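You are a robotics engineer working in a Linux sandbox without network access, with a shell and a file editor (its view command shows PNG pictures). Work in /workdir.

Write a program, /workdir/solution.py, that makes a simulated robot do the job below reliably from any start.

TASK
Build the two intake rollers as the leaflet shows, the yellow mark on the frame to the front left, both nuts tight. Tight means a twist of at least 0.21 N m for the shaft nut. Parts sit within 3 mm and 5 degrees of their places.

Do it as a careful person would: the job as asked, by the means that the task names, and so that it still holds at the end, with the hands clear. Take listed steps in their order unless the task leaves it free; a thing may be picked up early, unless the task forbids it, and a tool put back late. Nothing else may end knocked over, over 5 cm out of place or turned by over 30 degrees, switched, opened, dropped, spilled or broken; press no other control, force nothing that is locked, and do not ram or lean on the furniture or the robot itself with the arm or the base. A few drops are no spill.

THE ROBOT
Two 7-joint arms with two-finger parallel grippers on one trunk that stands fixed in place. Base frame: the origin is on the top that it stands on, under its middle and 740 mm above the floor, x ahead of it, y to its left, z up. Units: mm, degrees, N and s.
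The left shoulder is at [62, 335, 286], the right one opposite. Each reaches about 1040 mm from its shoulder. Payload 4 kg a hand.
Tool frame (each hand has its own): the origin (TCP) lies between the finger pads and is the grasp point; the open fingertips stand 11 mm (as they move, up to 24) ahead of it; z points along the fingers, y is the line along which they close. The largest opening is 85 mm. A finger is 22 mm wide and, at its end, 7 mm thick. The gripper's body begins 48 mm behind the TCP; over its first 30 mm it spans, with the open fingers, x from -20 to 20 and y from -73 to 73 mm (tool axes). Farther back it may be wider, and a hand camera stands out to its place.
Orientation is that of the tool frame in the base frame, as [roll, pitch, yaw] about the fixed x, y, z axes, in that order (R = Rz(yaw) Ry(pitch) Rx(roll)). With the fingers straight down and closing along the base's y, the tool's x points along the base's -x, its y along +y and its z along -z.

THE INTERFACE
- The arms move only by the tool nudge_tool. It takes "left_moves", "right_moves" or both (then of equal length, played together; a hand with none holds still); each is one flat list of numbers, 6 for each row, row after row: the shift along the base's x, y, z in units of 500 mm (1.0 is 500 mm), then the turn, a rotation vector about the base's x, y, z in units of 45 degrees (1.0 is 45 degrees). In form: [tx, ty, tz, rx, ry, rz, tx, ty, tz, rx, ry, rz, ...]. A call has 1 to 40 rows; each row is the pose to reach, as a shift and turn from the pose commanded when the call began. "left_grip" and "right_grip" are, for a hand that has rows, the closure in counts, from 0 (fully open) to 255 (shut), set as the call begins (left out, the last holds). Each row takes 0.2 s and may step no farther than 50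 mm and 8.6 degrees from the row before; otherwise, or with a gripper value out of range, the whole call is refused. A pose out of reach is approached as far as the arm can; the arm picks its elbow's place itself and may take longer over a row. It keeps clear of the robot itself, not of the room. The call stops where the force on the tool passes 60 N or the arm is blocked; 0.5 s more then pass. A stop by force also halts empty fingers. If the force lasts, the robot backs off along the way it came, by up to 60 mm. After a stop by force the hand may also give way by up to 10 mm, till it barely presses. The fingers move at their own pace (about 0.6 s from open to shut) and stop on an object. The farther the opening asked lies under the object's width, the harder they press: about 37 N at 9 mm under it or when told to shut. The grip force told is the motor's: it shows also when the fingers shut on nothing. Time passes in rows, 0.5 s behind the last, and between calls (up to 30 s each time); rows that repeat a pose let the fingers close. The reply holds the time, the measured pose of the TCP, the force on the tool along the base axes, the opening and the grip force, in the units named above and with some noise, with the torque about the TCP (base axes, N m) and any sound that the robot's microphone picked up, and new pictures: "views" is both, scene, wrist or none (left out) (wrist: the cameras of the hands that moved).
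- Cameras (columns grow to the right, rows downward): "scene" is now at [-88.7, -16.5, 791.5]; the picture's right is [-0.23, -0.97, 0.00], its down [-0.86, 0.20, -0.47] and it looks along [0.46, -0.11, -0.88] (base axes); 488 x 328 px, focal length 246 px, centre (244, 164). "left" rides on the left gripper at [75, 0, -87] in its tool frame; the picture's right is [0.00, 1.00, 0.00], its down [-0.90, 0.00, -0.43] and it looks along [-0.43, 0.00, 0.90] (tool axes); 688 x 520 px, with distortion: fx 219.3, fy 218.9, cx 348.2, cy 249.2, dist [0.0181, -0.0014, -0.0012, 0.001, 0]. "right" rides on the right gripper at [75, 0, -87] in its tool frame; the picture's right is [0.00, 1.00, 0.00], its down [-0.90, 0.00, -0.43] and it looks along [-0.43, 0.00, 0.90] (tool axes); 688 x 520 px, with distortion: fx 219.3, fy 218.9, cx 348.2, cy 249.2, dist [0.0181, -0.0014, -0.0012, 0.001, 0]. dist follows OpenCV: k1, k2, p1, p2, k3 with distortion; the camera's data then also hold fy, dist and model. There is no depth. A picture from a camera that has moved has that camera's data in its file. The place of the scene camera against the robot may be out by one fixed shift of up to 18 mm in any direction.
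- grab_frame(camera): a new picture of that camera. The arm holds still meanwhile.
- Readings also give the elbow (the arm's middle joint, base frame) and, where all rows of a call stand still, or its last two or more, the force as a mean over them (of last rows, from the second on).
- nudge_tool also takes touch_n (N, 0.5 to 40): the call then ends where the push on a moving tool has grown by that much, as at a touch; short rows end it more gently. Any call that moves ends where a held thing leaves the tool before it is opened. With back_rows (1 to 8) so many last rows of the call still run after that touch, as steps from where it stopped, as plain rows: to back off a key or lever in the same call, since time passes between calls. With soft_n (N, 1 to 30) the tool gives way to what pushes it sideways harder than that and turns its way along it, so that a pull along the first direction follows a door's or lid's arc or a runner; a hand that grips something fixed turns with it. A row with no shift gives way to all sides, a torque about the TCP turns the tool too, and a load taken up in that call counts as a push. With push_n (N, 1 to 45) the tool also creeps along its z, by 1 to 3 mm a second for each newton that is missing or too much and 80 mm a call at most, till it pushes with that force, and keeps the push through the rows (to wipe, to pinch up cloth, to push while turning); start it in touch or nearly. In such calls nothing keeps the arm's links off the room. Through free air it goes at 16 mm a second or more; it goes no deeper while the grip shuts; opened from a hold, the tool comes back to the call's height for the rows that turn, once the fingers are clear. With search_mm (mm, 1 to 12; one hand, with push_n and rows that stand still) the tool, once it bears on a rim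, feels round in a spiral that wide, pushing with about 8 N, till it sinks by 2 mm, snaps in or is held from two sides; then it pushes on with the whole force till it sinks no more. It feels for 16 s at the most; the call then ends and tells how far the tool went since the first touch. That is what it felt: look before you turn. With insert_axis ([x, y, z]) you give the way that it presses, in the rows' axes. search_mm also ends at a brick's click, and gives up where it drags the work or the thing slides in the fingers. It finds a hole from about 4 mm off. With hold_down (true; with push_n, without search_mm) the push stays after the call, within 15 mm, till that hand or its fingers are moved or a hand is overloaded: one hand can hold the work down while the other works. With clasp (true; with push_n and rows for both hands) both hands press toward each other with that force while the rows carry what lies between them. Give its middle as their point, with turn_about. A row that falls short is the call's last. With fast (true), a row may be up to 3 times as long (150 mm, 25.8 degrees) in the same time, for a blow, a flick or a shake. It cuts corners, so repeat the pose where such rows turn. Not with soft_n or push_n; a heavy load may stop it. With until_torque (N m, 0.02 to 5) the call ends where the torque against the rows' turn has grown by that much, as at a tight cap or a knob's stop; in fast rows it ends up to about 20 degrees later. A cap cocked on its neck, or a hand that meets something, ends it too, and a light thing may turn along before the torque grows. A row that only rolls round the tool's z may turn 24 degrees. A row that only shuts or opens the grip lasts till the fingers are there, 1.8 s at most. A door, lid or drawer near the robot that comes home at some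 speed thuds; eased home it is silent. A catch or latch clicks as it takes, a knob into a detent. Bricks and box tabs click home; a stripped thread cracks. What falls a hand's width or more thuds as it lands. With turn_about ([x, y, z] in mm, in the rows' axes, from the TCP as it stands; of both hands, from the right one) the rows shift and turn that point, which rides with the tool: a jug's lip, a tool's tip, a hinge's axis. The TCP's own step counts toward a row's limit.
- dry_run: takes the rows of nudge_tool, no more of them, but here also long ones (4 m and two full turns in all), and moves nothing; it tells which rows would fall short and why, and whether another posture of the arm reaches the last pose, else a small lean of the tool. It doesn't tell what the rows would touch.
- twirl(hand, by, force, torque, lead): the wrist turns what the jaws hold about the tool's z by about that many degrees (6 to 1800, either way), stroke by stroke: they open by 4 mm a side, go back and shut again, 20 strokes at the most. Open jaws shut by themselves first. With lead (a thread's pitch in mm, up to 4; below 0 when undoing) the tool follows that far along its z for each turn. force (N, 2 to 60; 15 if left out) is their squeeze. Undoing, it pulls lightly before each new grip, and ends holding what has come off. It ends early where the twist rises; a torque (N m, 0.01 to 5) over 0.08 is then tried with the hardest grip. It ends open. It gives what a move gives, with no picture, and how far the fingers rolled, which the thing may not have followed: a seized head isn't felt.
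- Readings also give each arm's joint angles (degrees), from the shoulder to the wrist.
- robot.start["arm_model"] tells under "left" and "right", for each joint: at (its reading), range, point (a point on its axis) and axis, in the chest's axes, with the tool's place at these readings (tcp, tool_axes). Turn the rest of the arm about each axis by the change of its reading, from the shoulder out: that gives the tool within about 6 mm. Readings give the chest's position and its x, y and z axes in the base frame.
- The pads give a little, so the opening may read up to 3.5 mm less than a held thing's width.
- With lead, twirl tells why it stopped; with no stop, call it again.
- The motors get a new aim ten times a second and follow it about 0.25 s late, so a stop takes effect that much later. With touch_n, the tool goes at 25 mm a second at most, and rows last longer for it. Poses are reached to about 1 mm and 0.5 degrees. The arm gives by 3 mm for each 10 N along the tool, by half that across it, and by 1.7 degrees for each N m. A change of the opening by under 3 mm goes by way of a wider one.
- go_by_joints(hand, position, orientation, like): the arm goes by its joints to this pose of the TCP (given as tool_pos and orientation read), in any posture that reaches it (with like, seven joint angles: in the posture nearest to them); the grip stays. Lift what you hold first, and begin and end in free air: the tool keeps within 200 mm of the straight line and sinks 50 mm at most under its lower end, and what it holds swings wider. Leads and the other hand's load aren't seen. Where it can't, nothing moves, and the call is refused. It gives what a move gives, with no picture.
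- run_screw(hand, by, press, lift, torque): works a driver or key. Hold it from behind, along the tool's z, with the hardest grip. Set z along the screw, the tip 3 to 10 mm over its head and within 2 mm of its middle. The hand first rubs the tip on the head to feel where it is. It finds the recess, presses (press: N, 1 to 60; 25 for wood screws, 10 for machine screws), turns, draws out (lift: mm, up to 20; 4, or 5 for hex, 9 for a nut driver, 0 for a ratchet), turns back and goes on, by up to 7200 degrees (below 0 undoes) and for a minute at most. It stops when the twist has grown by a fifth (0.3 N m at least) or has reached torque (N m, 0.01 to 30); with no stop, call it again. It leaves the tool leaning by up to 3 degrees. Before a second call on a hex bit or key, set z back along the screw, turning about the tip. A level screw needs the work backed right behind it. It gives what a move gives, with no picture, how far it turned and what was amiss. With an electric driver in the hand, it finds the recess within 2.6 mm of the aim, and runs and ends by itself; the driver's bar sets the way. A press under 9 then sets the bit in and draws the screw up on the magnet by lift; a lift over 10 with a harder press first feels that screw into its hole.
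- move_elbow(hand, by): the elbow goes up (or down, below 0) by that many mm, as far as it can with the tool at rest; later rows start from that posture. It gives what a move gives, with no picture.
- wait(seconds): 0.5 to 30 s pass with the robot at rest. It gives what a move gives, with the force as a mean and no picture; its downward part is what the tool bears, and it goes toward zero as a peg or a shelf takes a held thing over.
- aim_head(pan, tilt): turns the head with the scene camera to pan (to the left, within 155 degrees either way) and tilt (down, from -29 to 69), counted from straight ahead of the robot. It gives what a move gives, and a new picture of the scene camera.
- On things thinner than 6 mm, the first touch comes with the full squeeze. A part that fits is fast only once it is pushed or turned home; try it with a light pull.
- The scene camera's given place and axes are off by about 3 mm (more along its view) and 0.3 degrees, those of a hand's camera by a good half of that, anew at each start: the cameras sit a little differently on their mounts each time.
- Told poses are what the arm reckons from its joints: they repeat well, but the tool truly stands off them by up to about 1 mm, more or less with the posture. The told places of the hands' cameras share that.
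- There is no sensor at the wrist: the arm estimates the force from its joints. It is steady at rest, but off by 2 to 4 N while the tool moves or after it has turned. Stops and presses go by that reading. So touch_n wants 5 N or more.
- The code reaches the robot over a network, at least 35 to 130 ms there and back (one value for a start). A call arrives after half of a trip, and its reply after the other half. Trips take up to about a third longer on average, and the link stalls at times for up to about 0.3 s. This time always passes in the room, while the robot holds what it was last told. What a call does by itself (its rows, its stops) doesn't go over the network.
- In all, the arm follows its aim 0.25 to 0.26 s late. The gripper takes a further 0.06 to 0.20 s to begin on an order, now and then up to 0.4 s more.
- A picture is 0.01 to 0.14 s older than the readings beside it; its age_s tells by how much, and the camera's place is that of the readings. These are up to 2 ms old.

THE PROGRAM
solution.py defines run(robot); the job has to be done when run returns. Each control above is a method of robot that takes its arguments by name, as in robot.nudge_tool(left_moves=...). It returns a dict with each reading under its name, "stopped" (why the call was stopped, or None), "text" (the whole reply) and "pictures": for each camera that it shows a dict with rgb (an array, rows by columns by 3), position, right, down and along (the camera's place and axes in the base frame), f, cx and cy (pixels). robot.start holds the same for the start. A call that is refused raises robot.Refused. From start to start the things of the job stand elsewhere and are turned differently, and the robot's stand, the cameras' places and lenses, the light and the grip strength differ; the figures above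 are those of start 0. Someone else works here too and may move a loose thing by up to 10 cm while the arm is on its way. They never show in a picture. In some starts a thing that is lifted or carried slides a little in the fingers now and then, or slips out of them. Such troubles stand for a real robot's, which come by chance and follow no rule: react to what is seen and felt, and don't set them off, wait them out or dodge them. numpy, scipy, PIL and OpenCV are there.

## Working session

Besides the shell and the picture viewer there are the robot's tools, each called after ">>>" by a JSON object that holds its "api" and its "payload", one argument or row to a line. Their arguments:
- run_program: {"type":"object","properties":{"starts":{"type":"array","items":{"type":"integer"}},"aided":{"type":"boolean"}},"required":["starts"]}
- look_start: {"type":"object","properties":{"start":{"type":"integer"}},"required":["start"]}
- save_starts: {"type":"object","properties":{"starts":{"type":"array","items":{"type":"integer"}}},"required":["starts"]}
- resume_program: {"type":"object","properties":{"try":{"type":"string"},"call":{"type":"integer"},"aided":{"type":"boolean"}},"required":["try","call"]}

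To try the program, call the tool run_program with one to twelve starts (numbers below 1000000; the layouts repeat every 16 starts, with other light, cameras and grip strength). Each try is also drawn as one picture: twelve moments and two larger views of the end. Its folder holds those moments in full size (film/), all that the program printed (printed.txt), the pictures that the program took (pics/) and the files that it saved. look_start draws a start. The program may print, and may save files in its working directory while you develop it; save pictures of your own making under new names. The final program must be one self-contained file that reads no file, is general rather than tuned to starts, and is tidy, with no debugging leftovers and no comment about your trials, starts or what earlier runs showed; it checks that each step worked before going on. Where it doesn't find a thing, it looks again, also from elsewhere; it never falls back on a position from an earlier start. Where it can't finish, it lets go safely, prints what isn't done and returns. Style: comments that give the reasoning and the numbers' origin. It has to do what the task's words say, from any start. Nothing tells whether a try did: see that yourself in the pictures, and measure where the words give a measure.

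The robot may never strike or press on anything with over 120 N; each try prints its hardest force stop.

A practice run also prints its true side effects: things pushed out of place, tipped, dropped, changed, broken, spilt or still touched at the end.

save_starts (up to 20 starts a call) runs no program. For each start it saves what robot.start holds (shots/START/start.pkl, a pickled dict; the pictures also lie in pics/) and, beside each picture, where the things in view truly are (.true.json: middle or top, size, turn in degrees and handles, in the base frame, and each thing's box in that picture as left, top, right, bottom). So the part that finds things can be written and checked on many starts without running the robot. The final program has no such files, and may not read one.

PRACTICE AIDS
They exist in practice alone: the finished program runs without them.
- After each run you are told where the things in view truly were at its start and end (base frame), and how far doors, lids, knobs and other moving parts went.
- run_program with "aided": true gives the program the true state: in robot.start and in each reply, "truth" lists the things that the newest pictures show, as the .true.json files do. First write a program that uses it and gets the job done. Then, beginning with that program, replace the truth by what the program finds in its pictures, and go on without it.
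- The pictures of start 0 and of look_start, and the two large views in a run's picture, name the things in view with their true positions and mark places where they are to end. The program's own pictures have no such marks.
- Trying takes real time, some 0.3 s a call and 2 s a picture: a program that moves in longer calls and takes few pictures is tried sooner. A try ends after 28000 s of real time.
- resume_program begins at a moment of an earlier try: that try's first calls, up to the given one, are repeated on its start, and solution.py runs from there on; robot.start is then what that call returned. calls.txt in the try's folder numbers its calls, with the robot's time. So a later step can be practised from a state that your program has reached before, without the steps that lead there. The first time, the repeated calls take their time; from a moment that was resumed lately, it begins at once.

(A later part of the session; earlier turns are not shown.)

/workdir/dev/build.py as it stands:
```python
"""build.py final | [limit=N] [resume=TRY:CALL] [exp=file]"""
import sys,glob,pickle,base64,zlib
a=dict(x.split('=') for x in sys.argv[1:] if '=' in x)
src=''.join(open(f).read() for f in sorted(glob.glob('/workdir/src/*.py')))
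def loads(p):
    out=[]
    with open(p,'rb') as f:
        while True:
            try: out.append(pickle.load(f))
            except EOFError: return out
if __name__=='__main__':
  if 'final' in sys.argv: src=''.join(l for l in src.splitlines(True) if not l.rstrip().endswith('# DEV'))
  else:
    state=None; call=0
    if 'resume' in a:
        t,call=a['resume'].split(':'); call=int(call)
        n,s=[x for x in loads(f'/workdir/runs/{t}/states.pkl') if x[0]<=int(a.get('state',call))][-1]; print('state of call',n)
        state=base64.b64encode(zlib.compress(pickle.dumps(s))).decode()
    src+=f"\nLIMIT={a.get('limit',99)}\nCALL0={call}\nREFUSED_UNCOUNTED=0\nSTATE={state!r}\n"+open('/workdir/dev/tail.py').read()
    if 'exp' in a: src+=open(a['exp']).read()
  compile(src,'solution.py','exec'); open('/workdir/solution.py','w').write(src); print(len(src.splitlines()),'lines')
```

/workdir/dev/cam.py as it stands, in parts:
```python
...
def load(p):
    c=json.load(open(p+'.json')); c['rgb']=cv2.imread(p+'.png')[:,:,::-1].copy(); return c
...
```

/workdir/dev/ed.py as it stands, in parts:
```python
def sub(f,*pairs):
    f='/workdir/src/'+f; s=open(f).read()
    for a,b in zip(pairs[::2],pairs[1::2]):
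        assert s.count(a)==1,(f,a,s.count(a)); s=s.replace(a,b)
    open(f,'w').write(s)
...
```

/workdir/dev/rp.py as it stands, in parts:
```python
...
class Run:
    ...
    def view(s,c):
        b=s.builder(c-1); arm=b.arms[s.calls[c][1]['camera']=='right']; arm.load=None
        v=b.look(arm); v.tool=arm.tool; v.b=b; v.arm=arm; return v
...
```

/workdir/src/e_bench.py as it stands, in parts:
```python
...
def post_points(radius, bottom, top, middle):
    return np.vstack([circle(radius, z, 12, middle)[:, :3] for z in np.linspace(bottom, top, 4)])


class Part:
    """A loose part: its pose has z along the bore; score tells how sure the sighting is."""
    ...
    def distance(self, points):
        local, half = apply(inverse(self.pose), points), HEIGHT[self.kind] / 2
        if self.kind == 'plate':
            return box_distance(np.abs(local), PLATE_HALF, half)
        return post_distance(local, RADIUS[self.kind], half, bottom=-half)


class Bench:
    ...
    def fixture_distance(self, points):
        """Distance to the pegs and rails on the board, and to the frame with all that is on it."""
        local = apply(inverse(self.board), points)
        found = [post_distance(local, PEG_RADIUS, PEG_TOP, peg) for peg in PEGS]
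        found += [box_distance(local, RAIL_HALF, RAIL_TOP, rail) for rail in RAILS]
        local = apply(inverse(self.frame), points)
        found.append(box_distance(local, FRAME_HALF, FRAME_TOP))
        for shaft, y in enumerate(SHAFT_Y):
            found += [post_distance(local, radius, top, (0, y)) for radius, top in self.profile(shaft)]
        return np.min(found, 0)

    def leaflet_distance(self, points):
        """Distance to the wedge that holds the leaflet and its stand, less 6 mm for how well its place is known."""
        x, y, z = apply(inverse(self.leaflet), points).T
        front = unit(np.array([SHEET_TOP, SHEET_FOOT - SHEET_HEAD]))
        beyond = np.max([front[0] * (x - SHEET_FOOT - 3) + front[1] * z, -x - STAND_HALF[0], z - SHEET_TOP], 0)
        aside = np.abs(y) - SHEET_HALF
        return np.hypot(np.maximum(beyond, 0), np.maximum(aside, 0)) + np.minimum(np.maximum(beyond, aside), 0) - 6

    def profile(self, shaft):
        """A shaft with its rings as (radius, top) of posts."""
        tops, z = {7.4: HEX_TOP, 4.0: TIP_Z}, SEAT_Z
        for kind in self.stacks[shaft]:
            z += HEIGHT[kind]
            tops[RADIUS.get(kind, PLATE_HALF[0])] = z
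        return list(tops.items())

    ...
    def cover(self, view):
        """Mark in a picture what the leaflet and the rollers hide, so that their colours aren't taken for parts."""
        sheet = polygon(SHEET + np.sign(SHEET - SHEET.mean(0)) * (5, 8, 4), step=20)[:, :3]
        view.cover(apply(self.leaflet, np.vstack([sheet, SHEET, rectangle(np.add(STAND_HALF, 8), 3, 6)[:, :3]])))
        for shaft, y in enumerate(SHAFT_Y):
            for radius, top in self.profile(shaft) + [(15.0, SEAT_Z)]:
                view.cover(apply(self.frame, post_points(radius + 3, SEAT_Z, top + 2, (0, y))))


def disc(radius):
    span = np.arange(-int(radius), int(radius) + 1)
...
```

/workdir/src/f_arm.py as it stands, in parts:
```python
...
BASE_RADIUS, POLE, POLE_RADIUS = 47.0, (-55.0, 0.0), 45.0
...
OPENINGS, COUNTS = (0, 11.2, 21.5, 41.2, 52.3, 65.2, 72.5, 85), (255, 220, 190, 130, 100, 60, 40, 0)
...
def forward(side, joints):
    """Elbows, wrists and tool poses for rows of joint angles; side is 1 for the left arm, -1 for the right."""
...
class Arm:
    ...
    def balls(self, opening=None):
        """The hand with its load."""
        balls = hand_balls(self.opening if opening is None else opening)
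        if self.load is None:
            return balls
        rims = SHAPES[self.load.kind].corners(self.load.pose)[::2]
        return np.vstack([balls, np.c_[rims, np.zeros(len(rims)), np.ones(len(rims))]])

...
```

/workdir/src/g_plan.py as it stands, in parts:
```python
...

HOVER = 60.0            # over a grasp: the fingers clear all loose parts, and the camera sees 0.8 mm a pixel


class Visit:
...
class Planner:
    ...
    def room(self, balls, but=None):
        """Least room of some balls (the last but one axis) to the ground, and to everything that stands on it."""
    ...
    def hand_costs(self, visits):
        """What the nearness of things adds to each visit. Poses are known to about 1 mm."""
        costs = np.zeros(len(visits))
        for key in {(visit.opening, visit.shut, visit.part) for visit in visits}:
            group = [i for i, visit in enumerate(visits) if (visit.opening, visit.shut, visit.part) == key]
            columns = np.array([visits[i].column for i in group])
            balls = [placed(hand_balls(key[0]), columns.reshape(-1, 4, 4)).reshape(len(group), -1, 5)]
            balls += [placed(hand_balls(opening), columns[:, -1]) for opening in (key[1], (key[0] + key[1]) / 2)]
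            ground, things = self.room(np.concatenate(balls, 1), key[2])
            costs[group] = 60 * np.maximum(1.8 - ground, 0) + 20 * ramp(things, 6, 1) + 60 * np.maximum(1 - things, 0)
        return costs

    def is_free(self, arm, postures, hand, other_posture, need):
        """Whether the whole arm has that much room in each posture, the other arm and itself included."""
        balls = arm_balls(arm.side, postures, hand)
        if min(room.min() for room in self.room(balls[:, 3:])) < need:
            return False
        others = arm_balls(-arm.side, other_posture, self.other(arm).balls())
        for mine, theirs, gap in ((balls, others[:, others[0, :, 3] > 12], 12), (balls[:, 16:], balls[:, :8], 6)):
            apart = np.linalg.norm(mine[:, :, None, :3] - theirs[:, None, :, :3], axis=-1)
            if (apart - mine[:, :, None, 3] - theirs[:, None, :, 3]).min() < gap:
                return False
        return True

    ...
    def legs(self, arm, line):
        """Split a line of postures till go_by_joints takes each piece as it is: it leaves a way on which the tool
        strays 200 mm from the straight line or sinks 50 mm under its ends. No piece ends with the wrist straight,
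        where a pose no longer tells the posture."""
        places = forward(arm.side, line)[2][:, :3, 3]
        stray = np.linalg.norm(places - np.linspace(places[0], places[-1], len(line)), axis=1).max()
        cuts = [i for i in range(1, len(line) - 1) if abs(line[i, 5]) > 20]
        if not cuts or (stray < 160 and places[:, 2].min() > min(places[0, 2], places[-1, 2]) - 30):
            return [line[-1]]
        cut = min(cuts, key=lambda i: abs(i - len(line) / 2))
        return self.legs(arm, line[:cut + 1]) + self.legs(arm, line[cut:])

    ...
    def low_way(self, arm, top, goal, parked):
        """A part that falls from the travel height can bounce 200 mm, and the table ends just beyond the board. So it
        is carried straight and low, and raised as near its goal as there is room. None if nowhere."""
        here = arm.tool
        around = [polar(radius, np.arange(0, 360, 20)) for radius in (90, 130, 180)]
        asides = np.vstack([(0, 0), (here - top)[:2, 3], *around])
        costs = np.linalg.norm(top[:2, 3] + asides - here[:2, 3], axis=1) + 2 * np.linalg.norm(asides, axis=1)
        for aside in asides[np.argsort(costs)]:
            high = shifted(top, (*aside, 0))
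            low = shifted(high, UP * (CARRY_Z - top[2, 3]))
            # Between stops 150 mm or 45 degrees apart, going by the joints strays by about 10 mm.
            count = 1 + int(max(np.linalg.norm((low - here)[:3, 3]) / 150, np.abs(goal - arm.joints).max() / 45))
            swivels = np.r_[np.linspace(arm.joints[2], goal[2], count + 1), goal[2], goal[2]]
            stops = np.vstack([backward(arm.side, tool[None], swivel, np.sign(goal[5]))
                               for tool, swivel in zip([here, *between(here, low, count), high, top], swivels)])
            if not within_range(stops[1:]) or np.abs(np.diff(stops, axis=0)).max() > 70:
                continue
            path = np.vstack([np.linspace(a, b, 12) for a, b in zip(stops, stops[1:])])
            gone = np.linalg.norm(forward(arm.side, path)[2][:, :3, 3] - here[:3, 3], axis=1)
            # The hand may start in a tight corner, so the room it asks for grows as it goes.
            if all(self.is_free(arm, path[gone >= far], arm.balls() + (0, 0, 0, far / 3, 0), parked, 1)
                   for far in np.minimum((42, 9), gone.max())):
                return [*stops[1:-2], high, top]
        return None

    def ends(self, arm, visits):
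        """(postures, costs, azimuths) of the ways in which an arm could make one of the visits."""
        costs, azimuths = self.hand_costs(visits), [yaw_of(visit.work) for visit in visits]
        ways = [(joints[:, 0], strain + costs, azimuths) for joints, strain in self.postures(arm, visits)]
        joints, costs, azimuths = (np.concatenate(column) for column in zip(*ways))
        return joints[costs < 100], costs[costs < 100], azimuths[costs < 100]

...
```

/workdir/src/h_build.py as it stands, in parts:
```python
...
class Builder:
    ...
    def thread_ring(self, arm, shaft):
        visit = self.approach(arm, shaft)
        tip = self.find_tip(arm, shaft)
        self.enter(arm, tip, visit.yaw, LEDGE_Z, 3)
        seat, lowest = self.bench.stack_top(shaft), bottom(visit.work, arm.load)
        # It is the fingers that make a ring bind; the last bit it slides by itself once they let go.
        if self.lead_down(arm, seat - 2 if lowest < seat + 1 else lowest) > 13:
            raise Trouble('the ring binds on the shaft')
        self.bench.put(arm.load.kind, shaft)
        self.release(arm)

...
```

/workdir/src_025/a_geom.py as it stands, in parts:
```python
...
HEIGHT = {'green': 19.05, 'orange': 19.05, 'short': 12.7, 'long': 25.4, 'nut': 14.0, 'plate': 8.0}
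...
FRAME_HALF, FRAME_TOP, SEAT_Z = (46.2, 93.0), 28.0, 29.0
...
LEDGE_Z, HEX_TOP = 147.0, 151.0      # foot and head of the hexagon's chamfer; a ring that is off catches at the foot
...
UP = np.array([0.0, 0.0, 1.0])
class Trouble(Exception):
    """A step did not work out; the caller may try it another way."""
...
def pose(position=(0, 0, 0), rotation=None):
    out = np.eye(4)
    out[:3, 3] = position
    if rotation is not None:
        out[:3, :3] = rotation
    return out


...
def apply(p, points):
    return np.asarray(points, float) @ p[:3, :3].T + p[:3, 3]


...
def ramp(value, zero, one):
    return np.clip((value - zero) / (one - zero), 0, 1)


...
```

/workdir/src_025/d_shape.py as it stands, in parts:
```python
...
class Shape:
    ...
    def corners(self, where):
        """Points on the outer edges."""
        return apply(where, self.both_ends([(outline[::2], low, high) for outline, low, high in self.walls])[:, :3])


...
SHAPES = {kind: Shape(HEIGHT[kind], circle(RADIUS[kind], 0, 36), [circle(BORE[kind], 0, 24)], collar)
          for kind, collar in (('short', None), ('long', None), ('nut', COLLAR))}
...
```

```bash
cd /workdir/dev && cat ed.py | head -30; cat > e1.py <<'E'
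from ed import *
sub('g_plan',
'''        """Split a line of postures till go_by_joints takes each piece as it is: it leaves a way on which the tool
        strays 200 mm from the straight line or sinks 50 mm under its ends. No piece ends with the wrist straight,
        where a pose no longer tells the posture."""
        places = forward(arm.side, line)[2][:, :3, 3]
        stray = np.linalg.norm(places - np.linspace(places[0], places[-1], len(line)), axis=1).max()
        cuts = [i for i in range(1, len(line) - 1) if abs(line[i, 5]) > 20]
        if not cuts or (stray < 160 and places[:, 2].min() > min(places[0, 2], places[-1, 2]) - 30):
''',
'''        """Split a line of postures till go_by_joints takes each piece as it is: it leaves a way on which the tool
        strays 200 mm from the straight line or sinks 50 mm under its ends, and on a long way it tilts a loaded hand as
        it sees fit. No piece ends with the wrist straight, where a pose no longer tells the posture."""
        places = forward(arm.side, line)[2][:, :3, 3]
        stray = np.linalg.norm(places - np.linspace(places[0], places[-1], len(line)), axis=1).max()
        sink = min(places[0, 2], places[-1, 2]) - places[:, 2].min()
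        cuts = [i for i in range(1, len(line) - 1) if abs(line[i, 5]) > 20]
        if not cuts or (stray < 160 and sink < 30 and (not arm.load or np.ptp(line, axis=0).max() < LOADED_LEG)):
''',
'''            # Between stops 150 mm or 45 degrees apart, going by the joints strays by about 10 mm.
            count = 1 + int(max(np.linalg.norm((low - here)[:3, 3]) / 150, np.abs(goal - arm.joints).max() / 45))
''',
'''            far, bent = np.linalg.norm((low - here)[:3, 3]), np.abs(goal - arm.joints).max()
            count = 1 + int(max(far / 150, bent / LOADED_LEG))      # on 150 mm, the joints' arc strays by about 10
''',
'''            if all(self.is_free(arm, path[gone >= far], arm.balls() + (0, 0, 0, far / 3, 0), parked, 1)
                   for far in np.minimum((42, 9), gone.max())):''',
'''            if all(self.is_free(arm, path[gone >= past], arm.balls() + (0, 0, 0, past / 3, 0), parked, 1)
                   for past in np.minimum((42, 9), gone.max())):''',
'''and the camera sees 0.8 mm a pixel
''','''and the camera sees 0.8 mm a pixel
LOADED_LEG = 45.0       # degrees of a joint between two stops of a carry: the hand then keeps to its way within 10 mm
''',
'''        if min(room.min() for room in self.room(balls[:, 3:])) < need:
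            return False
''','''        if min(room.min() for room in self.room(balls[:, 3:])) < need:
            return False
        # The first balls lie in the arm's own base. Only the leaflet comes near them, and their place is well known.
        if self.bench.leaflet_distance(balls[:, 2, :3]).min() < BASE_RADIUS:
            return False
''',
'''            costs[group] = 60 * np.maximum(1.8 - ground, 0) + 20 * ramp(things, 6, 1) + 60 * np.maximum(1 - things, 0)
        return costs
''','''            costs[group] = 60 * np.maximum(1.8 - ground, 0) + 20 * ramp(things, 6, 1) + 60 * np.maximum(1 - things, 0)
        return np.where(costs < 110, costs, np.inf)     # from an overlap of 0.5 mm on, there is no room at all
''')
sub('h_build',
'''> 13:
            raise Trouble('the ring binds''','''> 13:
            arm.load.tries += 1
            raise Trouble('the ring binds''')
sub('e_bench',
'''for radius, top in self.profile(shaft)]
        return np.min(found, 0)
''','''for radius, top in self.profile(shaft)]
        return np.min(found + [plate.distance(points) for plate in self.fitted_plates()], 0)

    def fitted_plates(self):
        """The side plate, if it is on: it bridges the gap between the rollers."""
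        where = self.frame @ pose(UP * (HEX_TOP - 1 + HEIGHT['plate'] / 2))
        return [Part('plate', where)] * self.stacks[0].count('plate')
''',
'''                view.cover(apply(self.frame, post_points(radius + 3, SEAT_Z, top + 2, (0, y))))
''','''                view.cover(apply(self.frame, post_points(radius + 3, SEAT_Z, top + 2, (0, y))))
        for plate in self.fitted_plates():
            view.cover(SHAPES['plate'].corners(plate.pose))
''')
E
python3 e1.py; cat ../src/d_shape.py | sed -n 1,95p; cat mk.sh; cat mock.py
```

```text
def sub(f,*pairs):
    f='/workdir/src/'+f; s=open(f).read()
    for a,b in zip(pairs[::2],pairs[1::2]):
        assert s.count(a)==1,(f,a,s.count(a)); s=s.replace(a,b)
    open(f,'w').write(s)
def span(f,a,b,new):
    """replace from the start of a up to (not including) b"""
    f='/workdir/src/'+f; s=open(f).read(); assert s.count(a)==1,(a,s.count(a)); i=s.index(a); j=s.index(b,i+1) if b else len(s)
    open(f,'w').write(s[:i]+new+s[j:])
# ---------------------------------------------------------------------------------------------------------------------
# What the parts look like
# ---------------------------------------------------------------------------------------------------------------------

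def polar(radii, angles):
    return np.asarray(radii, float).reshape(-1, 1) * np.c_[np.cos(np.radians(angles)), np.sin(np.radians(angles))]


class Shape:
    """A part as a prism along z about its middle: a rim and holes, each an outline. With a collar (radius, height),
    only that reaches down to its lower face."""

    CELL, SPAN = 0.2, 80.0      # of the raster that tells how far down there is material

    def __init__(self, height, rim, holes, collar=None):
        self.rim, self.top = rim, height / 2
        self.foot = -self.top + (collar[1] if collar else 0)        # of the rim
        self.walls = [(rim, self.foot, self.top)]
        if collar:
            self.walls.append((circle(collar[0], 0, 30), -self.top, self.foot))
        underside = np.full((int(2 * self.SPAN / self.CELL),) * 2, height, np.float32)
        for outline, low, _ in self.walls + [(hole, height, 0) for hole in holes]:
            cv2.fillPoly(underside, [self.cells(outline)], low)
        self.underside = cv2.dilate(underside, np.ones((3, 3)))
        self.edges = self.both_ends(self.walls + [(hole, -self.top, self.top) for hole in holes])

    @staticmethod
    def both_ends(walls):
        """The upper edges of some walls, and then the lower ones."""
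        return np.vstack([wall[0] + (0, 0, wall[end], 0, 0, 0) for end in (2, 1) for wall in walls])

    def cells(self, points):
        return np.round((np.clip(points[..., :2], -79, 79) + self.SPAN) / self.CELL).astype(np.int32)

    def outline(self, view, where):
        """The edges that the part itself doesn't hide, and the two lines where its side turns away."""
        eye, points = apply(inverse(where), view.position), self.edges[:, :3]
        probes = points[:, None] + unit(eye - points[:, None]) * np.arange(1, 36, 1.5)[:, None]
        cells, z = self.cells(probes), probes[..., 2]
        shown = ~((z > self.underside[cells[..., 1], cells[..., 0]]) & (z < self.top)).any(1).reshape(2, -1)
        # A wall seen edge-on gives one edge in the picture, that against the background.
        pixels = view.project(apply(where, points)).reshape(2, -1, 2)
        merged = shown.all(0) & (np.linalg.norm(pixels[0] - pixels[1], axis=1) < 1.5)
        upper = (np.arange(len(merged)) < len(self.rim)) == (eye[2] >= 0)
        shown &= ~merged | [upper, ~upper]
        sight = eye[:2] - self.rim[:, :2]
        faces = sight[:, 0] * self.rim[:, 4] > sight[:, 1] * self.rim[:, 3]
        turning = (self.rim + np.roll(self.rim, 1, 0))[faces != np.roll(faces, 1), :2] / 2
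        count = int((self.top - self.foot) / 2 * np.linalg.norm(eye[:2]) / np.linalg.norm(eye))
        sides = [(x, y, z, 0, 0, 1) for x, y in turning for z in np.linspace(self.foot, self.top, 2 * count + 1)[1::2]]
        rows = np.vstack([self.edges[shown.ravel()], *sides])
        return rows[view.sees(apply(where, rows[:, :3]))]

    def corners(self, where):
        """Points on the outer edges."""
        return apply(where, self.both_ends([(outline[::2], low, high) for outline, low, high in self.walls])[:, :3])


def wheel_shape():
    """x points to a corner of the bore. The six windows between the slanted spokes have five corners each."""
    window = np.array([(11.7, -49.2), (21.4, -28.4), (21.4, -4.2), (21.35, 17.8), (12.0, -7.5)])
    holes = [polygon(polar(window[:, 0], window[:, 1] + angle), step=2.2) for angle in range(0, 360, 60)]
    bore = polygon(polar(7.45, np.arange(0, 360, 60)), step=1.5)
    return Shape(HEIGHT['green'], circle(RADIUS['green'], 0, 60), holes + [bore])


def plate_shape():
    corner = 12.0
    middles = np.array([(1, 1), (-1, 1), (-1, -1), (1, -1)]) * np.subtract(PLATE_HALF, corner)
    rim = np.vstack([middle + polar(corner, 90 * i + np.array([0, 30, 60, 90])) for i, middle in enumerate(middles)])
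    return Shape(HEIGHT['plate'], polygon(rim, step=3), [circle(BORE['plate'], 0, 16, (0, y)) for y in PLATE_HOLES])


SHAPES = {kind: Shape(HEIGHT[kind], circle(RADIUS[kind], 0, 36), [circle(BORE[kind], 0, 24)], collar)
          for kind, collar in (('short', None), ('long', None), ('nut', COLLAR))}
SHAPES.update(green=wheel_shape(), orange=wheel_shape(), plate=plate_shape())


def likeness(kind, rgb, ground):
    """How much a colour looks like a part of that kind (0 to 1). Black and white count against the ground's colour,
    since glare and shade change the grey table by more than they differ from it."""
    red, yellow = tints(rgb)
    if kind == 'green':
        return ramp(red, -0.15, -0.35) * ramp(yellow, 0.15, 0.35)
    if kind == 'orange':
        return ramp(red, 0.30, 0.42) * ramp(red - 0.5 * yellow, -0.06, 0.06)
    if kind == 'plate':
        return ramp(yellow, -0.15, -0.4)
    if kind == 'nut':
        return ramp(yellow, 0.62, 0.85) * ramp(red, 0.08, 0.18) * ramp(red - 0.5 * yellow, 0.0, -0.1)
    if kind == 'short':
        return ramp(rgb.max(-1) / ground.max(-1), 0.8, 0.55) * ramp(np.abs(red - 0.15), 0.4, 0.25)
    return ramp(rgb[..., 2] / ground[..., 2], 1.12, 1.4) * ramp(np.hypot(red - 0.06, yellow - 0.12), 0.3, 0.18)


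#!/bin/bash
cd /workdir/dev; export OMP_NUM_THREADS=1 OPENBLAS_NUM_THREADS=1
python3 mock.py "[0,1,3,4,5,6,7]" > /tmp/m0 2>&1 & python3 mock.py "range(8,16)" > /tmp/m1 2>&1; wait; cat /tmp/m0 /tmp/m1 | sed 's/\. / /g; s/\.\]/]/g; s/  */ /g'
from lib import *
B=pickle.load(open('/workdir/dev/B.pkl','rb'))
class Mock:
    class Refused(Exception): pass
    def __init__(s):
        s.q={h:backward(sd,pose((*p,320),lean(0,10))[None],0,1)[0] for h,sd,p in zip(('left','right'),(1,-1),SURVEY[-1])}
        s.op={'left':85,'right':85}; s.clock=0; s.start=s.reply(); s.floor={'left':0,'right':0}; s.n=0
    def reply(s):
        r=dict(stopped=None,text='',clock=s.clock)
        for h,sd in (('left',1),('right',-1)):
            T=forward(sd,s.q[h])[2][0]; r[h+'_tool_pos']=T[:3,3]; r[h+'_orientation']=Rotation.from_matrix(T[:3,:3]).as_euler('xyz',degrees=True); r[h+'_joint angles']=s.q[h]; r[h+'_opening']=s.op[h]; r[h+'_wrist_force']=r[h+'_torque']=[0,0,0]
        return r
    def go_by_joints(s,hand,position,orientation,like):
        s.clock+=1.4+np.abs(like-s.q[hand]).max()/23; s.q[hand]=np.array(like); s.n+=1; return s.reply()
    def twirl(s,hand,**k):
        r=s.reply(); s.t=getattr(s,"t",0)+1; r["fingers rolled"]=2200 if s.t%2 else 1; r['stopped']='x'; r['text']='rose to the torque'; s.clock+=100; return r
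    def nudge_tool(s,**k):
        for h,sd in (('left',1),('right',-1)):
            if h+'_moves' in k:
                rows=np.reshape(k[h+'_moves'],(-1,6))*(500,500,500,45,45,45); assert len(rows)<=40
                T=nudged(forward(sd,s.q[h])[2][0],rows[-1]); s.q[h]=backward(sd,T[None],s.q[h][2],np.sign(s.q[h][5]))[0]; s.clock+=.2*len(rows)+.6
                if (s.q[h]<JOINT_LOW).any() or (s.q[h]>JOINT_HIGH).any(): print('LIMIT',s.q[h])
                if h+'_grip' in k: s.op[h]=max(s.floor[h],np.interp(-k[h+'_grip'],-np.array(COUNTS),OPENINGS))
        return s.reply()
class MB(Builder):
    def look(s,arm,lifted=True): return None
    def follow_frame(s,v): pass
    def inspect(s,plan):
        plan.arm.move(plan.visit.hover,opening=plan.visit.opening); return plan.visit.part
    def take(s,plan):
        s.link.robot.floor[plan.arm.name]=plan.visit.shut-.5; v=plan.visit
        c=s.planner.hand_costs([v])[0]
        if c>10 or v.cost>0 or VERB: print('   take',v.part.kind,v.part.place.round(),round(tilt_of(v.part.pose)),plan.arm.name,'cost',v.cost,round(c),plan.joints[-1].round())
        Builder.take(s,plan)
import lib
_lw=Planner.low_way
def lw(s,arm,top,goal,parked):
    t=time.time(); w=_lw(s,arm,top,goal,parked); p=apply(inverse(s.bench.board),arm.tool[:3,3])
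    if w is None: print('   NO LOW WAY',arm.load.kind,p.round(),arm.name,arm.joints.round(),goal.round(),'top',top[2,3].round(),'%.1fs'%(time.time()-t))
    else: LW.append((round(np.linalg.norm((w[-1]-w[-2])[:3,3])),len(w)-2))
    return w
LW=[]; Planner.low_way=lw
lib.locate_tip=lambda v,p:p
KN={'short spacer':'short','long spacer':'long','green intake wheel':'green','side plate':'plate','orange intake wheel':'orange','shaft nut':'nut'}
def make(i):
    m=Mock(); b=MB(m); b.bench=Bench(*B[i][:3]); b.planner=Planner(b.bench,b.arms)
    for k,p in B[i][3]:
        t=min(data.truth(i),key=lambda t:np.linalg.norm(t['centre']-p[:3,3]))
        if np.linalg.norm(t['centre']-p[:3,3])<15 and k!='plate':
            tl=abs(wrap(t['tilt'],180)); R=np.eye(3)
            if tl>80: R=rot_z(t['yaw'])@rot_y(90)
            elif tl>3:
                l=apply(inverse(b.bench.board),t['centre'])[:2]; j=np.argmax(np.abs(l)-BOARD_HALF); n=b.bench.board[:3,j]*np.sign(l[j]); R=turn(np.cross(UP,n)*tl)
            if tl>80 and VERB: print('lying',t,p[:3,2])
            p=pose(t['centre'],R@rot_z(t['yaw']))
        elif k!='plate': p=resting(b.bench,k,p[:3,3],np.eye(3))
        b.bench.parts.append(Part(k,p))
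    b.survey=lambda shift:None
    return m,b
VERB=len(sys.argv)>2
if __name__=='__main__':
  for i in eval(sys.argv[1]):
    m,b=make(i); t=time.time(); print('start',i)
    try: b.build(); b.withdraw()
    except Trouble as e:
        print("   TROUBLE",e,[len(x) for x in b.bench.stacks],[(p.place.round(),round(tilt_of(p.pose))) for p in b.bench.parts if p.kind==JOBS[b.bench.built][0]])
        if VERB: raise
    print('  ',*['%d/%d'%x for x in LW]); LW.clear(); print('   clock %.0f swings %d cpu %.0f'%(m.clock,m.n,time.time()-t))Traceback (most recent call last):
  File "/workdir/dev/e1.py", line 2, in <module>
    sub('g_plan',
    ~~~^^^^^^^^^^
    '''        """Split a line of postures till go_by_joints takes each piece as it is: it leaves a way on which the tool
    ^^^^^^^^^^^^^^^^^^^^^^^^^^^^^^^^^^^^^^^^^^^^^^^^^^^^^^^^^^^^^^^^^^^^^^^^^^^^^^^^^^^^^^^^^^^^^^^^^^^^^^^^^^^^^^^^^^^^^
    ...<41 lines>...
            return np.where(costs < 110, costs, np.inf)     # from an overlap of 0.5 mm on, there is no room at all
            ^^^^^^^^^^^^^^^^^^^^^^^^^^^^^^^^^^^^^^^^^^^^^^^^^^^^^^^^^^^^^^^^^^^^^^^^^^^^^^^^^^^^^^^^^^^^^^^^^^^^^^^
    ''')
    ^^^^
  File "/workdir/dev/ed.py", line 2, in sub
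    f='/workdir/src/'+f; s=open(f).read()
                           ~~~~^^^
FileNotFoundError: [Errno 2] No such file or directory: '/workdir/src/g_plan'
```

```bash
cd /workdir/dev && sed -i "s/^sub('g_plan'/sub('g_plan.py'/; s/^sub('h_build'/sub('h_build.py'/; s/^sub('e_bench'/sub('e_bench.py'/" e1.py && python3 e1.py && for d in ../runs/02[057]_* ../runs/021_*; do n=$(basename $d); echo -n "$n: "; ./log.sh $n | grep -c "slipped"; done | tr '\n' ' '; echo; for d in ../runs/027_*; do n=$(basename $d); ./log.sh $n | grep -B1 "TROUBLE" | cut -c1-170; done; (time ./mk.sh | grep -v take) 2>&1
```

```text
020_start16: 0 020_start17: 1 020_start18: 0 020_start19: 0 025_start32: 1 025_start33: 1 025_start34: 2 025_start35: 0 027_start37: 1 027_start39: 1 027_start40: 1 027_start41: 0 021_start17: 1 021_start18: 0 021_start28: 3 021_start29: 3 021_start30: 0 021_start31: 1 021_start36: 2 021_start38: 0 
#112 t201 go_by L -> [485.5 211.2 94.4] F [0 1.6 1.8] op 13.20 [1.3 -0.1 2.1 0.1 -1.2 -0.5 1]
== TROUBLE short the part slipped out of the fingers
--
#175 t315 L 2 [0 0 0 0 0 0] {left_grip: 62} -> [791.4 208.9 38.8] F [-0.5 -0.9 -0.8] op 64.50
== TROUBLE orange the fingers did not close on the part
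--
tip [-0.6 0.5 0]
== TROUBLE short the part has shifted in the fingers
#339 t580 R 4 [0.2 -0.4 60 0.2 0.1 0] -> [494.5 -265.4 101.5] F [0.4 0.3 -1] op 28.50
== TROUBLE plate the part slipped out of the fingers
#397 t858 L 4 [0.3 0.5 59.5 0 0 0.1] -> [426 241.2 100.1] F [-0.7 -1.4 -2.1] op 17.20
== TROUBLE nut the part slipped out of the fingers
#272 t472 L 2 [0 0 0 0 0 0] {left_grip: 62} -> [612.6 337.1 32.7] F [1.4 -0.2 0.1] op 64.50
== TROUBLE orange the fingers did not close on the part
start 0
 130/3 90/1 90/1 90/1 180/3 130/3 90/2 90/1 90/2 130/2 130/2 130/2 0/1 180/2 90/3 90/1 130/2 180/2 90/2
 clock 1050 swings 70 cpu 50
start 1
 90/1 90/1 90/1 90/2 90/1 130/2 130/2 90/3 90/2 90/2 90/2 90/2 130/2 90/4 90/1 130/2 130/3 90/2
 clock 1007 swings 60 cpu 48
start 3
 130/1 130/1 90/1 130/1 90/1 90/1 180/1 90/3 180/3 90/2 90/2 90/4 130/1 130/2 130/2 180/2 90/2
 clock 965 swings 55 cpu 48
start 4
 NO LOW WAY short [ -56 -209 100] right [-14 43 -35 114 -14 51 131] [ 50 57 -0 58 31 54 102] top 104.0 0.3s
 180/2 130/1 90/2 130/1 180/2 90/1 180/3 130/3 130/1 90/1 130/3 90/2 0/2 130/2 180/3 130/2 180/2 90/2
 clock 1039 swings 68 cpu 49
start 5
 90/1 90/2 130/1 180/1 130/2 90/1 180/3 130/1 180/3 130/2 90/2 90/1 90/2 130/2 130/2 130/3 90/2
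 clock 959 swings 53 cpu 50
start 6
 90/1 90/1 90/1 90/1 90/2 92/1 90/3 90/2 180/2 180/2 90/1 180/3 130/1 90/1 130/2 180/2 90/2
 clock 957 swings 51 cpu 49
start 7
 130/1 130/1 90/1 90/1 90/1 90/1 90/2 90/2 90/3 130/2 90/2 90/2 130/3 90/2 130/2 180/2 90/2
 clock 956 swings 50 cpu 48
start 8
 90/1 90/1 180/2 90/2 90/1 90/2 180/1 90/2 90/1 90/2 130/2 90/1 130/1 90/2 130/2 180/2 90/2
 clock 943 swings 44 cpu 48
start 9
 NO LOW WAY short [ -12 -196 101] left [70 48 0 78 25 61 66] [-17 66 0 68 -54 86 138] top 95.0 0.3s
 90/1 90/1 90/1 90/1 90/1 90/3 90/1 90/2 180/2 130/3 90/1 90/2 0/2 130/2 90/1 130/2 180/2 90/2
 clock 1020 swings 60 cpu 50
start 10
 90/2 130/1 90/1 90/1 90/1 90/1 90/1 90/1 130/3 180/2 90/2 130/1 130/3 130/2 130/2 180/2 90/2
 clock 982 swings 57 cpu 48
start 11
 90/2 185/1 90/1 92/1 90/1 90/2 90/1 90/1 130/2 90/1 130/2 90/1 0/2 0/5 180/1 130/2 130/2 180/2 90/2
 clock 1003 swings 55 cpu 46
start 12
 NO LOW WAY short [ -9 -196 101] left [69 53 0 65 19 75 50] [ -8 65 0 70 -61 79 136] top 95.0 0.3s
 90/1 130/2 90/1 90/1 90/1 90/1 97/1 90/2 130/2 180/4 90/1 130/2 90/2 0/2 180/1 90/1 130/2 130/3 90/2
 clock 1041 swings 64 cpu 49
start 13
 90/1 130/1 90/1 130/2 90/1 130/2 90/1 90/1 130/3 130/1 90/3 90/2 90/3 130/1 130/2 180/2 90/2
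 clock 988 swings 63 cpu 49
start 14
 NO LOW WAY short [-126 424 89] right [72 66 -0 39 23 71 96] [-69 57 -35 119 -38 46 148] top 95.0 0.2s
 90/1 90/1 180/2 130/1 90/2 90/1 90/1 130/2 90/1 130/2 130/1 90/1 90/1 130/2 130/2 180/3 90/2
 clock 996 swings 56 cpu 46
start 15
 130/2 90/1 90/1 90/2 90/2 90/3 130/2 180/1 180/2 130/1 130/2 130/2 130/1 130/3 130/2 180/2 90/2
 clock 952 swings 49 cpu 59

real	6m35.126s
user	11m57.769s
sys	0m15.615s
```

```bash
cd /workdir/dev && python3 - <<'E'
from ed import *
sub('e_bench.py','''        for plate in self.fitted_plates():
            view.cover(SHAPES['plate'].corners(plate.pose))
''','',
'''        return np.min(found + [plate.distance(points) for plate in self.fitted_plates()], 0)

    def fitted_plates(self):
        """The side plate, if it is on: it bridges the gap between the rollers."""
        where = self.frame @ pose(UP * (HEX_TOP - 1 + HEIGHT['plate'] / 2))
        return [Part('plate', where)] * self.stacks[0].count('plate')
''','''        if 'plate' in self.stacks[0]:       # it bridges the gap between the rollers
            found.append(Part('plate', pose(UP * (HEX_TOP + HEIGHT['plate'] / 2))).distance(local))
        return np.min(found, 0)
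''')
E
cat > t34.py <<'E'
from rp import *
for d in sorted(glob.glob('/workdir/runs/02[0-7]_*')):
    name=os.path.basename(d)
    try: R=Run(name)
    except Exception as e: continue
    held={}
    for c,(n,k,r) in R.calls.items():
        if isinstance(r,str) or 'left_opening' not in r: continue
        for h in ('left','right'):
            p=np.array(r[h+'_tool_pos']); op=r[h+'_opening']
            if h+'_grip' in k:
                want=np.interp(-k[h+'_grip'],-np.array(COUNTS),OPENINGS)
                held[h]=[r['clock'],op,p,0,r['clock'],0] if op>want+6 else None
            elif n=='twirl': held[h]=None
            elif held.get(h):
                H=held[h]; d=np.linalg.norm(p-H[2])
                if op<H[1]-4:
                    print(name,c,n,'w',H[1],'t %.1f..%.1f'%(H[4]-H[0],r['clock']-H[0]),'path %.0f..%.0f'%(H[3],H[3]+d),'z',H[2][2],p[2]); held[h]=None
                else: H[3]+=d; H[2]=p; H[4]=r['clock']
E
python3 t34.py; cd ..; python3 dev/build.py; awk 'length>120 && !/# DEV$/' src/*.py
```

```text
020_start17 312 go_by_joints w 38.1 t 2.4..4.8 path 186..441 z 228.0 226.2
021_start17 285 nudge_tool w 21.1 t 12.1..13.2 path 527..535 z 94.5 86.5
021_start28 85 nudge_tool w 50.5 t 0.0..1.9 path 0..131 z 38.8 169.6
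021_start28 299 go_by_joints w 21.2 t 2.5..12.9 path 200..698 z 228.3 214.1
021_start28 429 nudge_tool w 27.5 t 1.5..2.8 path 60..136 z 99.8 176.4
021_start29 184 go_by_joints w 21.7 t 2.4..5.7 path 200..640 z 228.3 227.6
021_start29 240 nudge_tool w 50.8 t 0.0..2.4 path 0..195 z 32.8 227.8
021_start29 406 nudge_tool w 38.1 t 0.0..2.4 path 0..176 z 41.7 217.6
021_start31 261 nudge_tool w 21.6 t 0.0..2.8 path 0..187 z 40.7 227.7
021_start36 63 nudge_tool w 50.0 t 0.0..2.3 path 0..171 z 38.7 210.0
021_start36 77 nudge_tool w 50.0 t 0.0..2.5 path 0..190 z 38.0 228.1
023_start17 270 go_by_joints w 27.5 t 2.5..5.6 path 184..437 z 228.1 236.4
023_start17 295 nudge_tool w 29.9 t 0.0..2.5 path 0..177 z 51.4 228.4
023_start19 197 nudge_tool w 27.6 t 0.0..2.0 path 0..126 z 44.4 170.0
023_start28 65 nudge_tool w 27.5 t 15.0..16.5 path 258..391 z 227.9 95.1
023_start28 203 go_by_joints w 27.5 t 2.5..10.5 path 183..515 z 227.4 228.3
023_start28 287 go_by_joints w 27.5 t 6.9..11.1 path 239..295 z 186.8 228.3
023_start28 333 go_by_joints w 28.0 t 4.9..7.2 path 405..644 z 341.5 227.5
025_start32 246 nudge_tool w 50.5 t 0.0..2.4 path 0..188 z 39.7 227.7
025_start33 354 go_by_joints w 27.7 t 2.7..6.0 path 188..610 z 228.2 227.9
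025_start34 170 nudge_tool w 50.8 t 0.0..2.8 path 0..190 z 38.4 228.0
025_start34 225 go_by_joints w 21.2 t 2.3..6.9 path 195..474 z 227.7 228.8
027_start37 112 go_by_joints w 21.6 t 1.6..3.5 path 60..208 z 89.0 94.4
027_start39 339 nudge_tool w 38.1 t 0.0..1.4 path 0..60 z 41.2 101.5
027_start40 397 nudge_tool w 28.1 t 0.0..1.6 path 0..60 z 40.1 100.1
2196 lines
```

>>> {"api": "run_program", "payload": {
  "starts": [44,46,42,45]
}}

```text
start 44: the program ran to its end; ended at 1203 s after 484 calls; force stops 0; side effects: none; picture: runs/030_start44/film.png
truly, at the start (base frame, mm): long spacer middle [450.0, -264.0, 24.0], turned 23.0 degrees; green intake wheel middle [165.0, -312.0, 10.0], turned 63.0 degrees; short spacer middle [234.0, -349.0, 11.0], turned -50.0 degrees; orange intake wheel middle [807.0, 90.0, 21.0], turned 114.0 degrees; short spacer middle [572.0, -35.0, 18.0], turned -63.0 degrees; green intake wheel middle [644.0, 373.0, 15.0], turned 26.0 degrees; short spacer middle [337.0, -167.0, 18.0], turned -138.0 degrees; short spacer middle [617.0, -85.0, 18.0], turned -10.0 degrees; orange intake wheel middle [506.0, -118.0, 21.0], turned 148.0 degrees; short spacer middle [540.0, -215.0, 11.0], turned 41.0 degrees; green intake wheel middle [251.0, -131.0, 21.0], turned 136.0 degrees; short spacer middle [739.0, 25.0, 18.0], turned 77.0 degrees; orange intake wheel middle [675.0, 131.0, 21.0], turned 81.0 degrees; long spacer middle [460.0, 147.0, 24.0], turned -114.0 degrees; side plate middle [233.0, -255.0, 26.0], turned 135.0 degrees; shaft nut middle [682.0, 293.0, 19.0], turned 45.0 degrees
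truly, at the end (base frame, mm): green intake wheel middle [445.0, -42.0, 126.0], turned 105.0 degrees; orange intake wheel middle [523.0, 35.0, 114.0], turned 45.0 degrees; green intake wheel middle [523.0, 35.0, 82.0], turned -15.0 degrees; orange intake wheel middle [445.0, -42.0, 95.0], turned 165.0 degrees; green intake wheel middle [445.0, -42.0, 63.0], turned 165.0 degrees; orange intake wheel middle [523.0, 35.0, 51.0], turned 105.0 degrees; side plate middle [484.0, -3.0, 154.0], turned -135.0 degrees; shaft nut middle [445.0, -42.0, 165.0], turned -10.0 degrees; shaft nut middle [523.0, 35.0, 165.0], turned 174.0 degrees; drill pack charger cord middle [107.0, 693.0, 29.0]
green wheel: the ring binds on the shaft
short spacer: the part slipped out of the fingers
Both rollers are built and both nuts are tight.

start 46: the program ran to its end; ended at 1264 s after 541 calls; force stops 0; side effects: none; picture: runs/030_start46/film.png
truly, at the start (base frame, mm): long spacer middle [688.0, -336.0, 13.0], turned -136.0 degrees; green intake wheel middle [450.0, -345.0, 21.0], turned -88.0 degrees; short spacer middle [658.0, -396.0, 18.0], turned 157.0 degrees; orange intake wheel middle [455.0, 42.0, 21.0], turned -174.0 degrees; short spacer middle [395.0, 313.0, 11.0], turned -5.0 degrees; green intake wheel middle [650.0, 157.0, 21.0], turned -172.0 degrees; short spacer middle [598.0, -227.0, 18.0], turned -113.0 degrees; short spacer middle [402.0, -21.0, 18.0], turned 29.0 degrees; orange intake wheel middle [675.0, -273.0, 18.0], turned -116.0 degrees; short spacer middle [597.0, -129.0, 18.0], turned 0.0 degrees; green intake wheel middle [359.0, -369.0, 19.0], turned 153.0 degrees; short spacer middle [564.0, 310.0, 6.0], turned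 142.0 degrees; orange intake wheel middle [659.0, -42.0, 21.0], turned 3.0 degrees; long spacer middle [569.0, 4.0, 24.0], turned 13.0 degrees; side plate middle [495.0, -465.0, 26.0], turned -180.0 degrees; shaft nut middle [444.0, 223.0, 19.0], turned -115.0 degrees
truly, at the end (base frame, mm): long spacer middle [495.0, -165.0, 41.0], turned -101.0 degrees; green intake wheel middle [495.0, -165.0, 63.0], turned -89.0 degrees; orange intake wheel middle [495.0, -55.0, 114.0], turned -149.0 degrees; green intake wheel middle [495.0, -55.0, 82.0], turned 150.0 degrees; orange intake wheel middle [495.0, -165.0, 95.0], turned -90.0 degrees; green intake wheel middle [495.0, -165.0, 126.0], turned -150.0 degrees; short spacer middle [495.0, -55.0, 98.0], turned 106.0 degrees; orange intake wheel middle [495.0, -55.0, 51.0], turned 30.0 degrees; side plate middle [495.0, -110.0, 154.0], turned -90.0 degrees; shaft nut middle [495.0, -55.0, 165.0], turned 144.0 degrees; shaft nut middle [495.0, -165.0, 165.0], turned -51.0 degrees
green wheel: a finger met something on the way down
shaft nut: the fingers did not close on the part
shaft nut: the fingers did not close on the part
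shaft nut: the fingers did not close on the part
shaft nut: the fingers did not close on the part
shaft nut: the fingers did not close on the part
shaft nut: the fingers did not close on the part
Both rollers are built and both nuts are tight.

start 42: the program ran to its end; ended at 1349 s after 438 calls; force stops 0; side effects: none; picture: runs/030_start42/film.png
truly, at the start (base frame, mm): long spacer middle [371.0, -323.0, 24.0], turned -96.0 degrees; green intake wheel middle [593.0, -126.0, 21.0], turned -37.0 degrees; orange intake wheel middle [632.0, 116.0, 21.0], turned 127.0 degrees; short spacer middle [589.0, 306.0, 6.0], turned 135.0 degrees; green intake wheel middle [546.0, 172.0, 21.0], turned -101.0 degrees; short spacer middle [618.0, -64.0, 18.0], turned -75.0 degrees; short spacer middle [683.0, -9.0, 18.0], turned 109.0 degrees; orange intake wheel middle [469.0, -272.0, 18.0], turned 55.0 degrees; short spacer middle [520.0, -108.0, 18.0], turned -95.0 degrees; green intake wheel middle [296.0, -185.0, 21.0], turned -7.0 degrees; short spacer middle [806.0, 184.0, 18.0], turned -111.0 degrees; orange intake wheel middle [753.0, 13.0, 18.0], turned -54.0 degrees; long spacer middle [814.0, 129.0, 24.0], turned -159.0 degrees; side plate middle [233.0, -255.0, 26.0], turned 135.0 degrees; shaft nut middle [682.0, 293.0, 19.0], turned 45.0 degrees; shaft nut middle [735.0, 240.0, 19.0], turned 45.0 degrees
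truly, at the end (base frame, mm): green intake wheel middle [445.0, -43.0, 63.0], turned -15.0 degrees; short spacer middle [524.0, 35.0, 98.0], turned -6.0 degrees; orange intake wheel middle [523.0, 35.0, 51.0], turned 165.0 degrees; green intake wheel middle [523.0, 35.0, 82.0], turned -135.0 degrees; orange intake wheel middle [445.0, -42.0, 95.0], turned 104.0 degrees; green intake wheel middle [446.0, -42.0, 126.0], turned 45.0 degrees; orange intake wheel middle [524.0, 35.0, 114.0], turned -75.0 degrees; side plate middle [484.0, -4.0, 154.0], turned -136.0 degrees; shaft nut middle [445.0, -43.0, 165.0], turned 2.0 degrees; shaft nut middle [523.0, 35.0, 165.0], turned -26.0 degrees; drill pack charger cord middle [107.0, 693.0, 29.0]
Both rollers are built and both nuts are tight.

start 45: the program ran to its end; ended at 1141 s after 433 calls; force stops 0; side effects: none; picture: runs/030_start45/film.png
truly, at the start (base frame, mm): long spacer middle [531.0, -122.0, 24.0], turned -115.0 degrees; green intake wheel middle [382.0, -119.0, 21.0], turned 153.0 degrees; short spacer middle [598.0, 129.0, 18.0], turned -49.0 degrees; orange intake wheel middle [671.0, 334.0, 19.0], turned -103.0 degrees; short spacer middle [522.0, 534.0, 6.0], turned 11.0 degrees; green intake wheel middle [421.0, 282.0, 21.0], turned 24.0 degrees; short spacer middle [687.0, 122.0, 6.0], turned 56.0 degrees; short spacer middle [431.0, 530.0, 6.0], turned -31.0 degrees; orange intake wheel middle [663.0, -101.0, 21.0], turned 25.0 degrees; short spacer middle [643.0, 3.0, 18.0], turned -151.0 degrees; green intake wheel middle [501.0, -334.0, 15.0], turned 44.0 degrees; short spacer middle [356.0, 433.0, 12.0], turned 140.0 degrees; orange intake wheel middle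 [655.0, 419.0, 21.0], turned 116.0 degrees; long spacer middle [590.0, 290.0, 24.0], turned 18.0 degrees; side plate middle [495.0, -265.0, 26.0], turned -180.0 degrees; shaft nut middle [425.0, 440.0, 19.0], turned 90.0 degrees
truly, at the end (base frame, mm): green intake wheel middle [495.0, 35.0, 63.0], turned 150.0 degrees; orange intake wheel middle [495.0, 145.0, 114.0], turned -150.0 degrees; green intake wheel middle [495.0, 145.0, 82.0], turned 30.0 degrees; orange intake wheel middle [495.0, 35.0, 95.0], turned 30.0 degrees; green intake wheel middle [495.0, 35.0, 126.0], turned 90.0 degrees; orange intake wheel middle [495.0, 145.0, 51.0], turned 90.0 degrees; side plate middle [495.0, 90.0, 154.0], turned -90.0 degrees; shaft nut middle [495.0, 145.0, 165.0], turned 24.0 degrees; shaft nut middle [495.0, 35.0, 165.0], turned 31.0 degrees
Both rollers are built and both nuts are tight.
```

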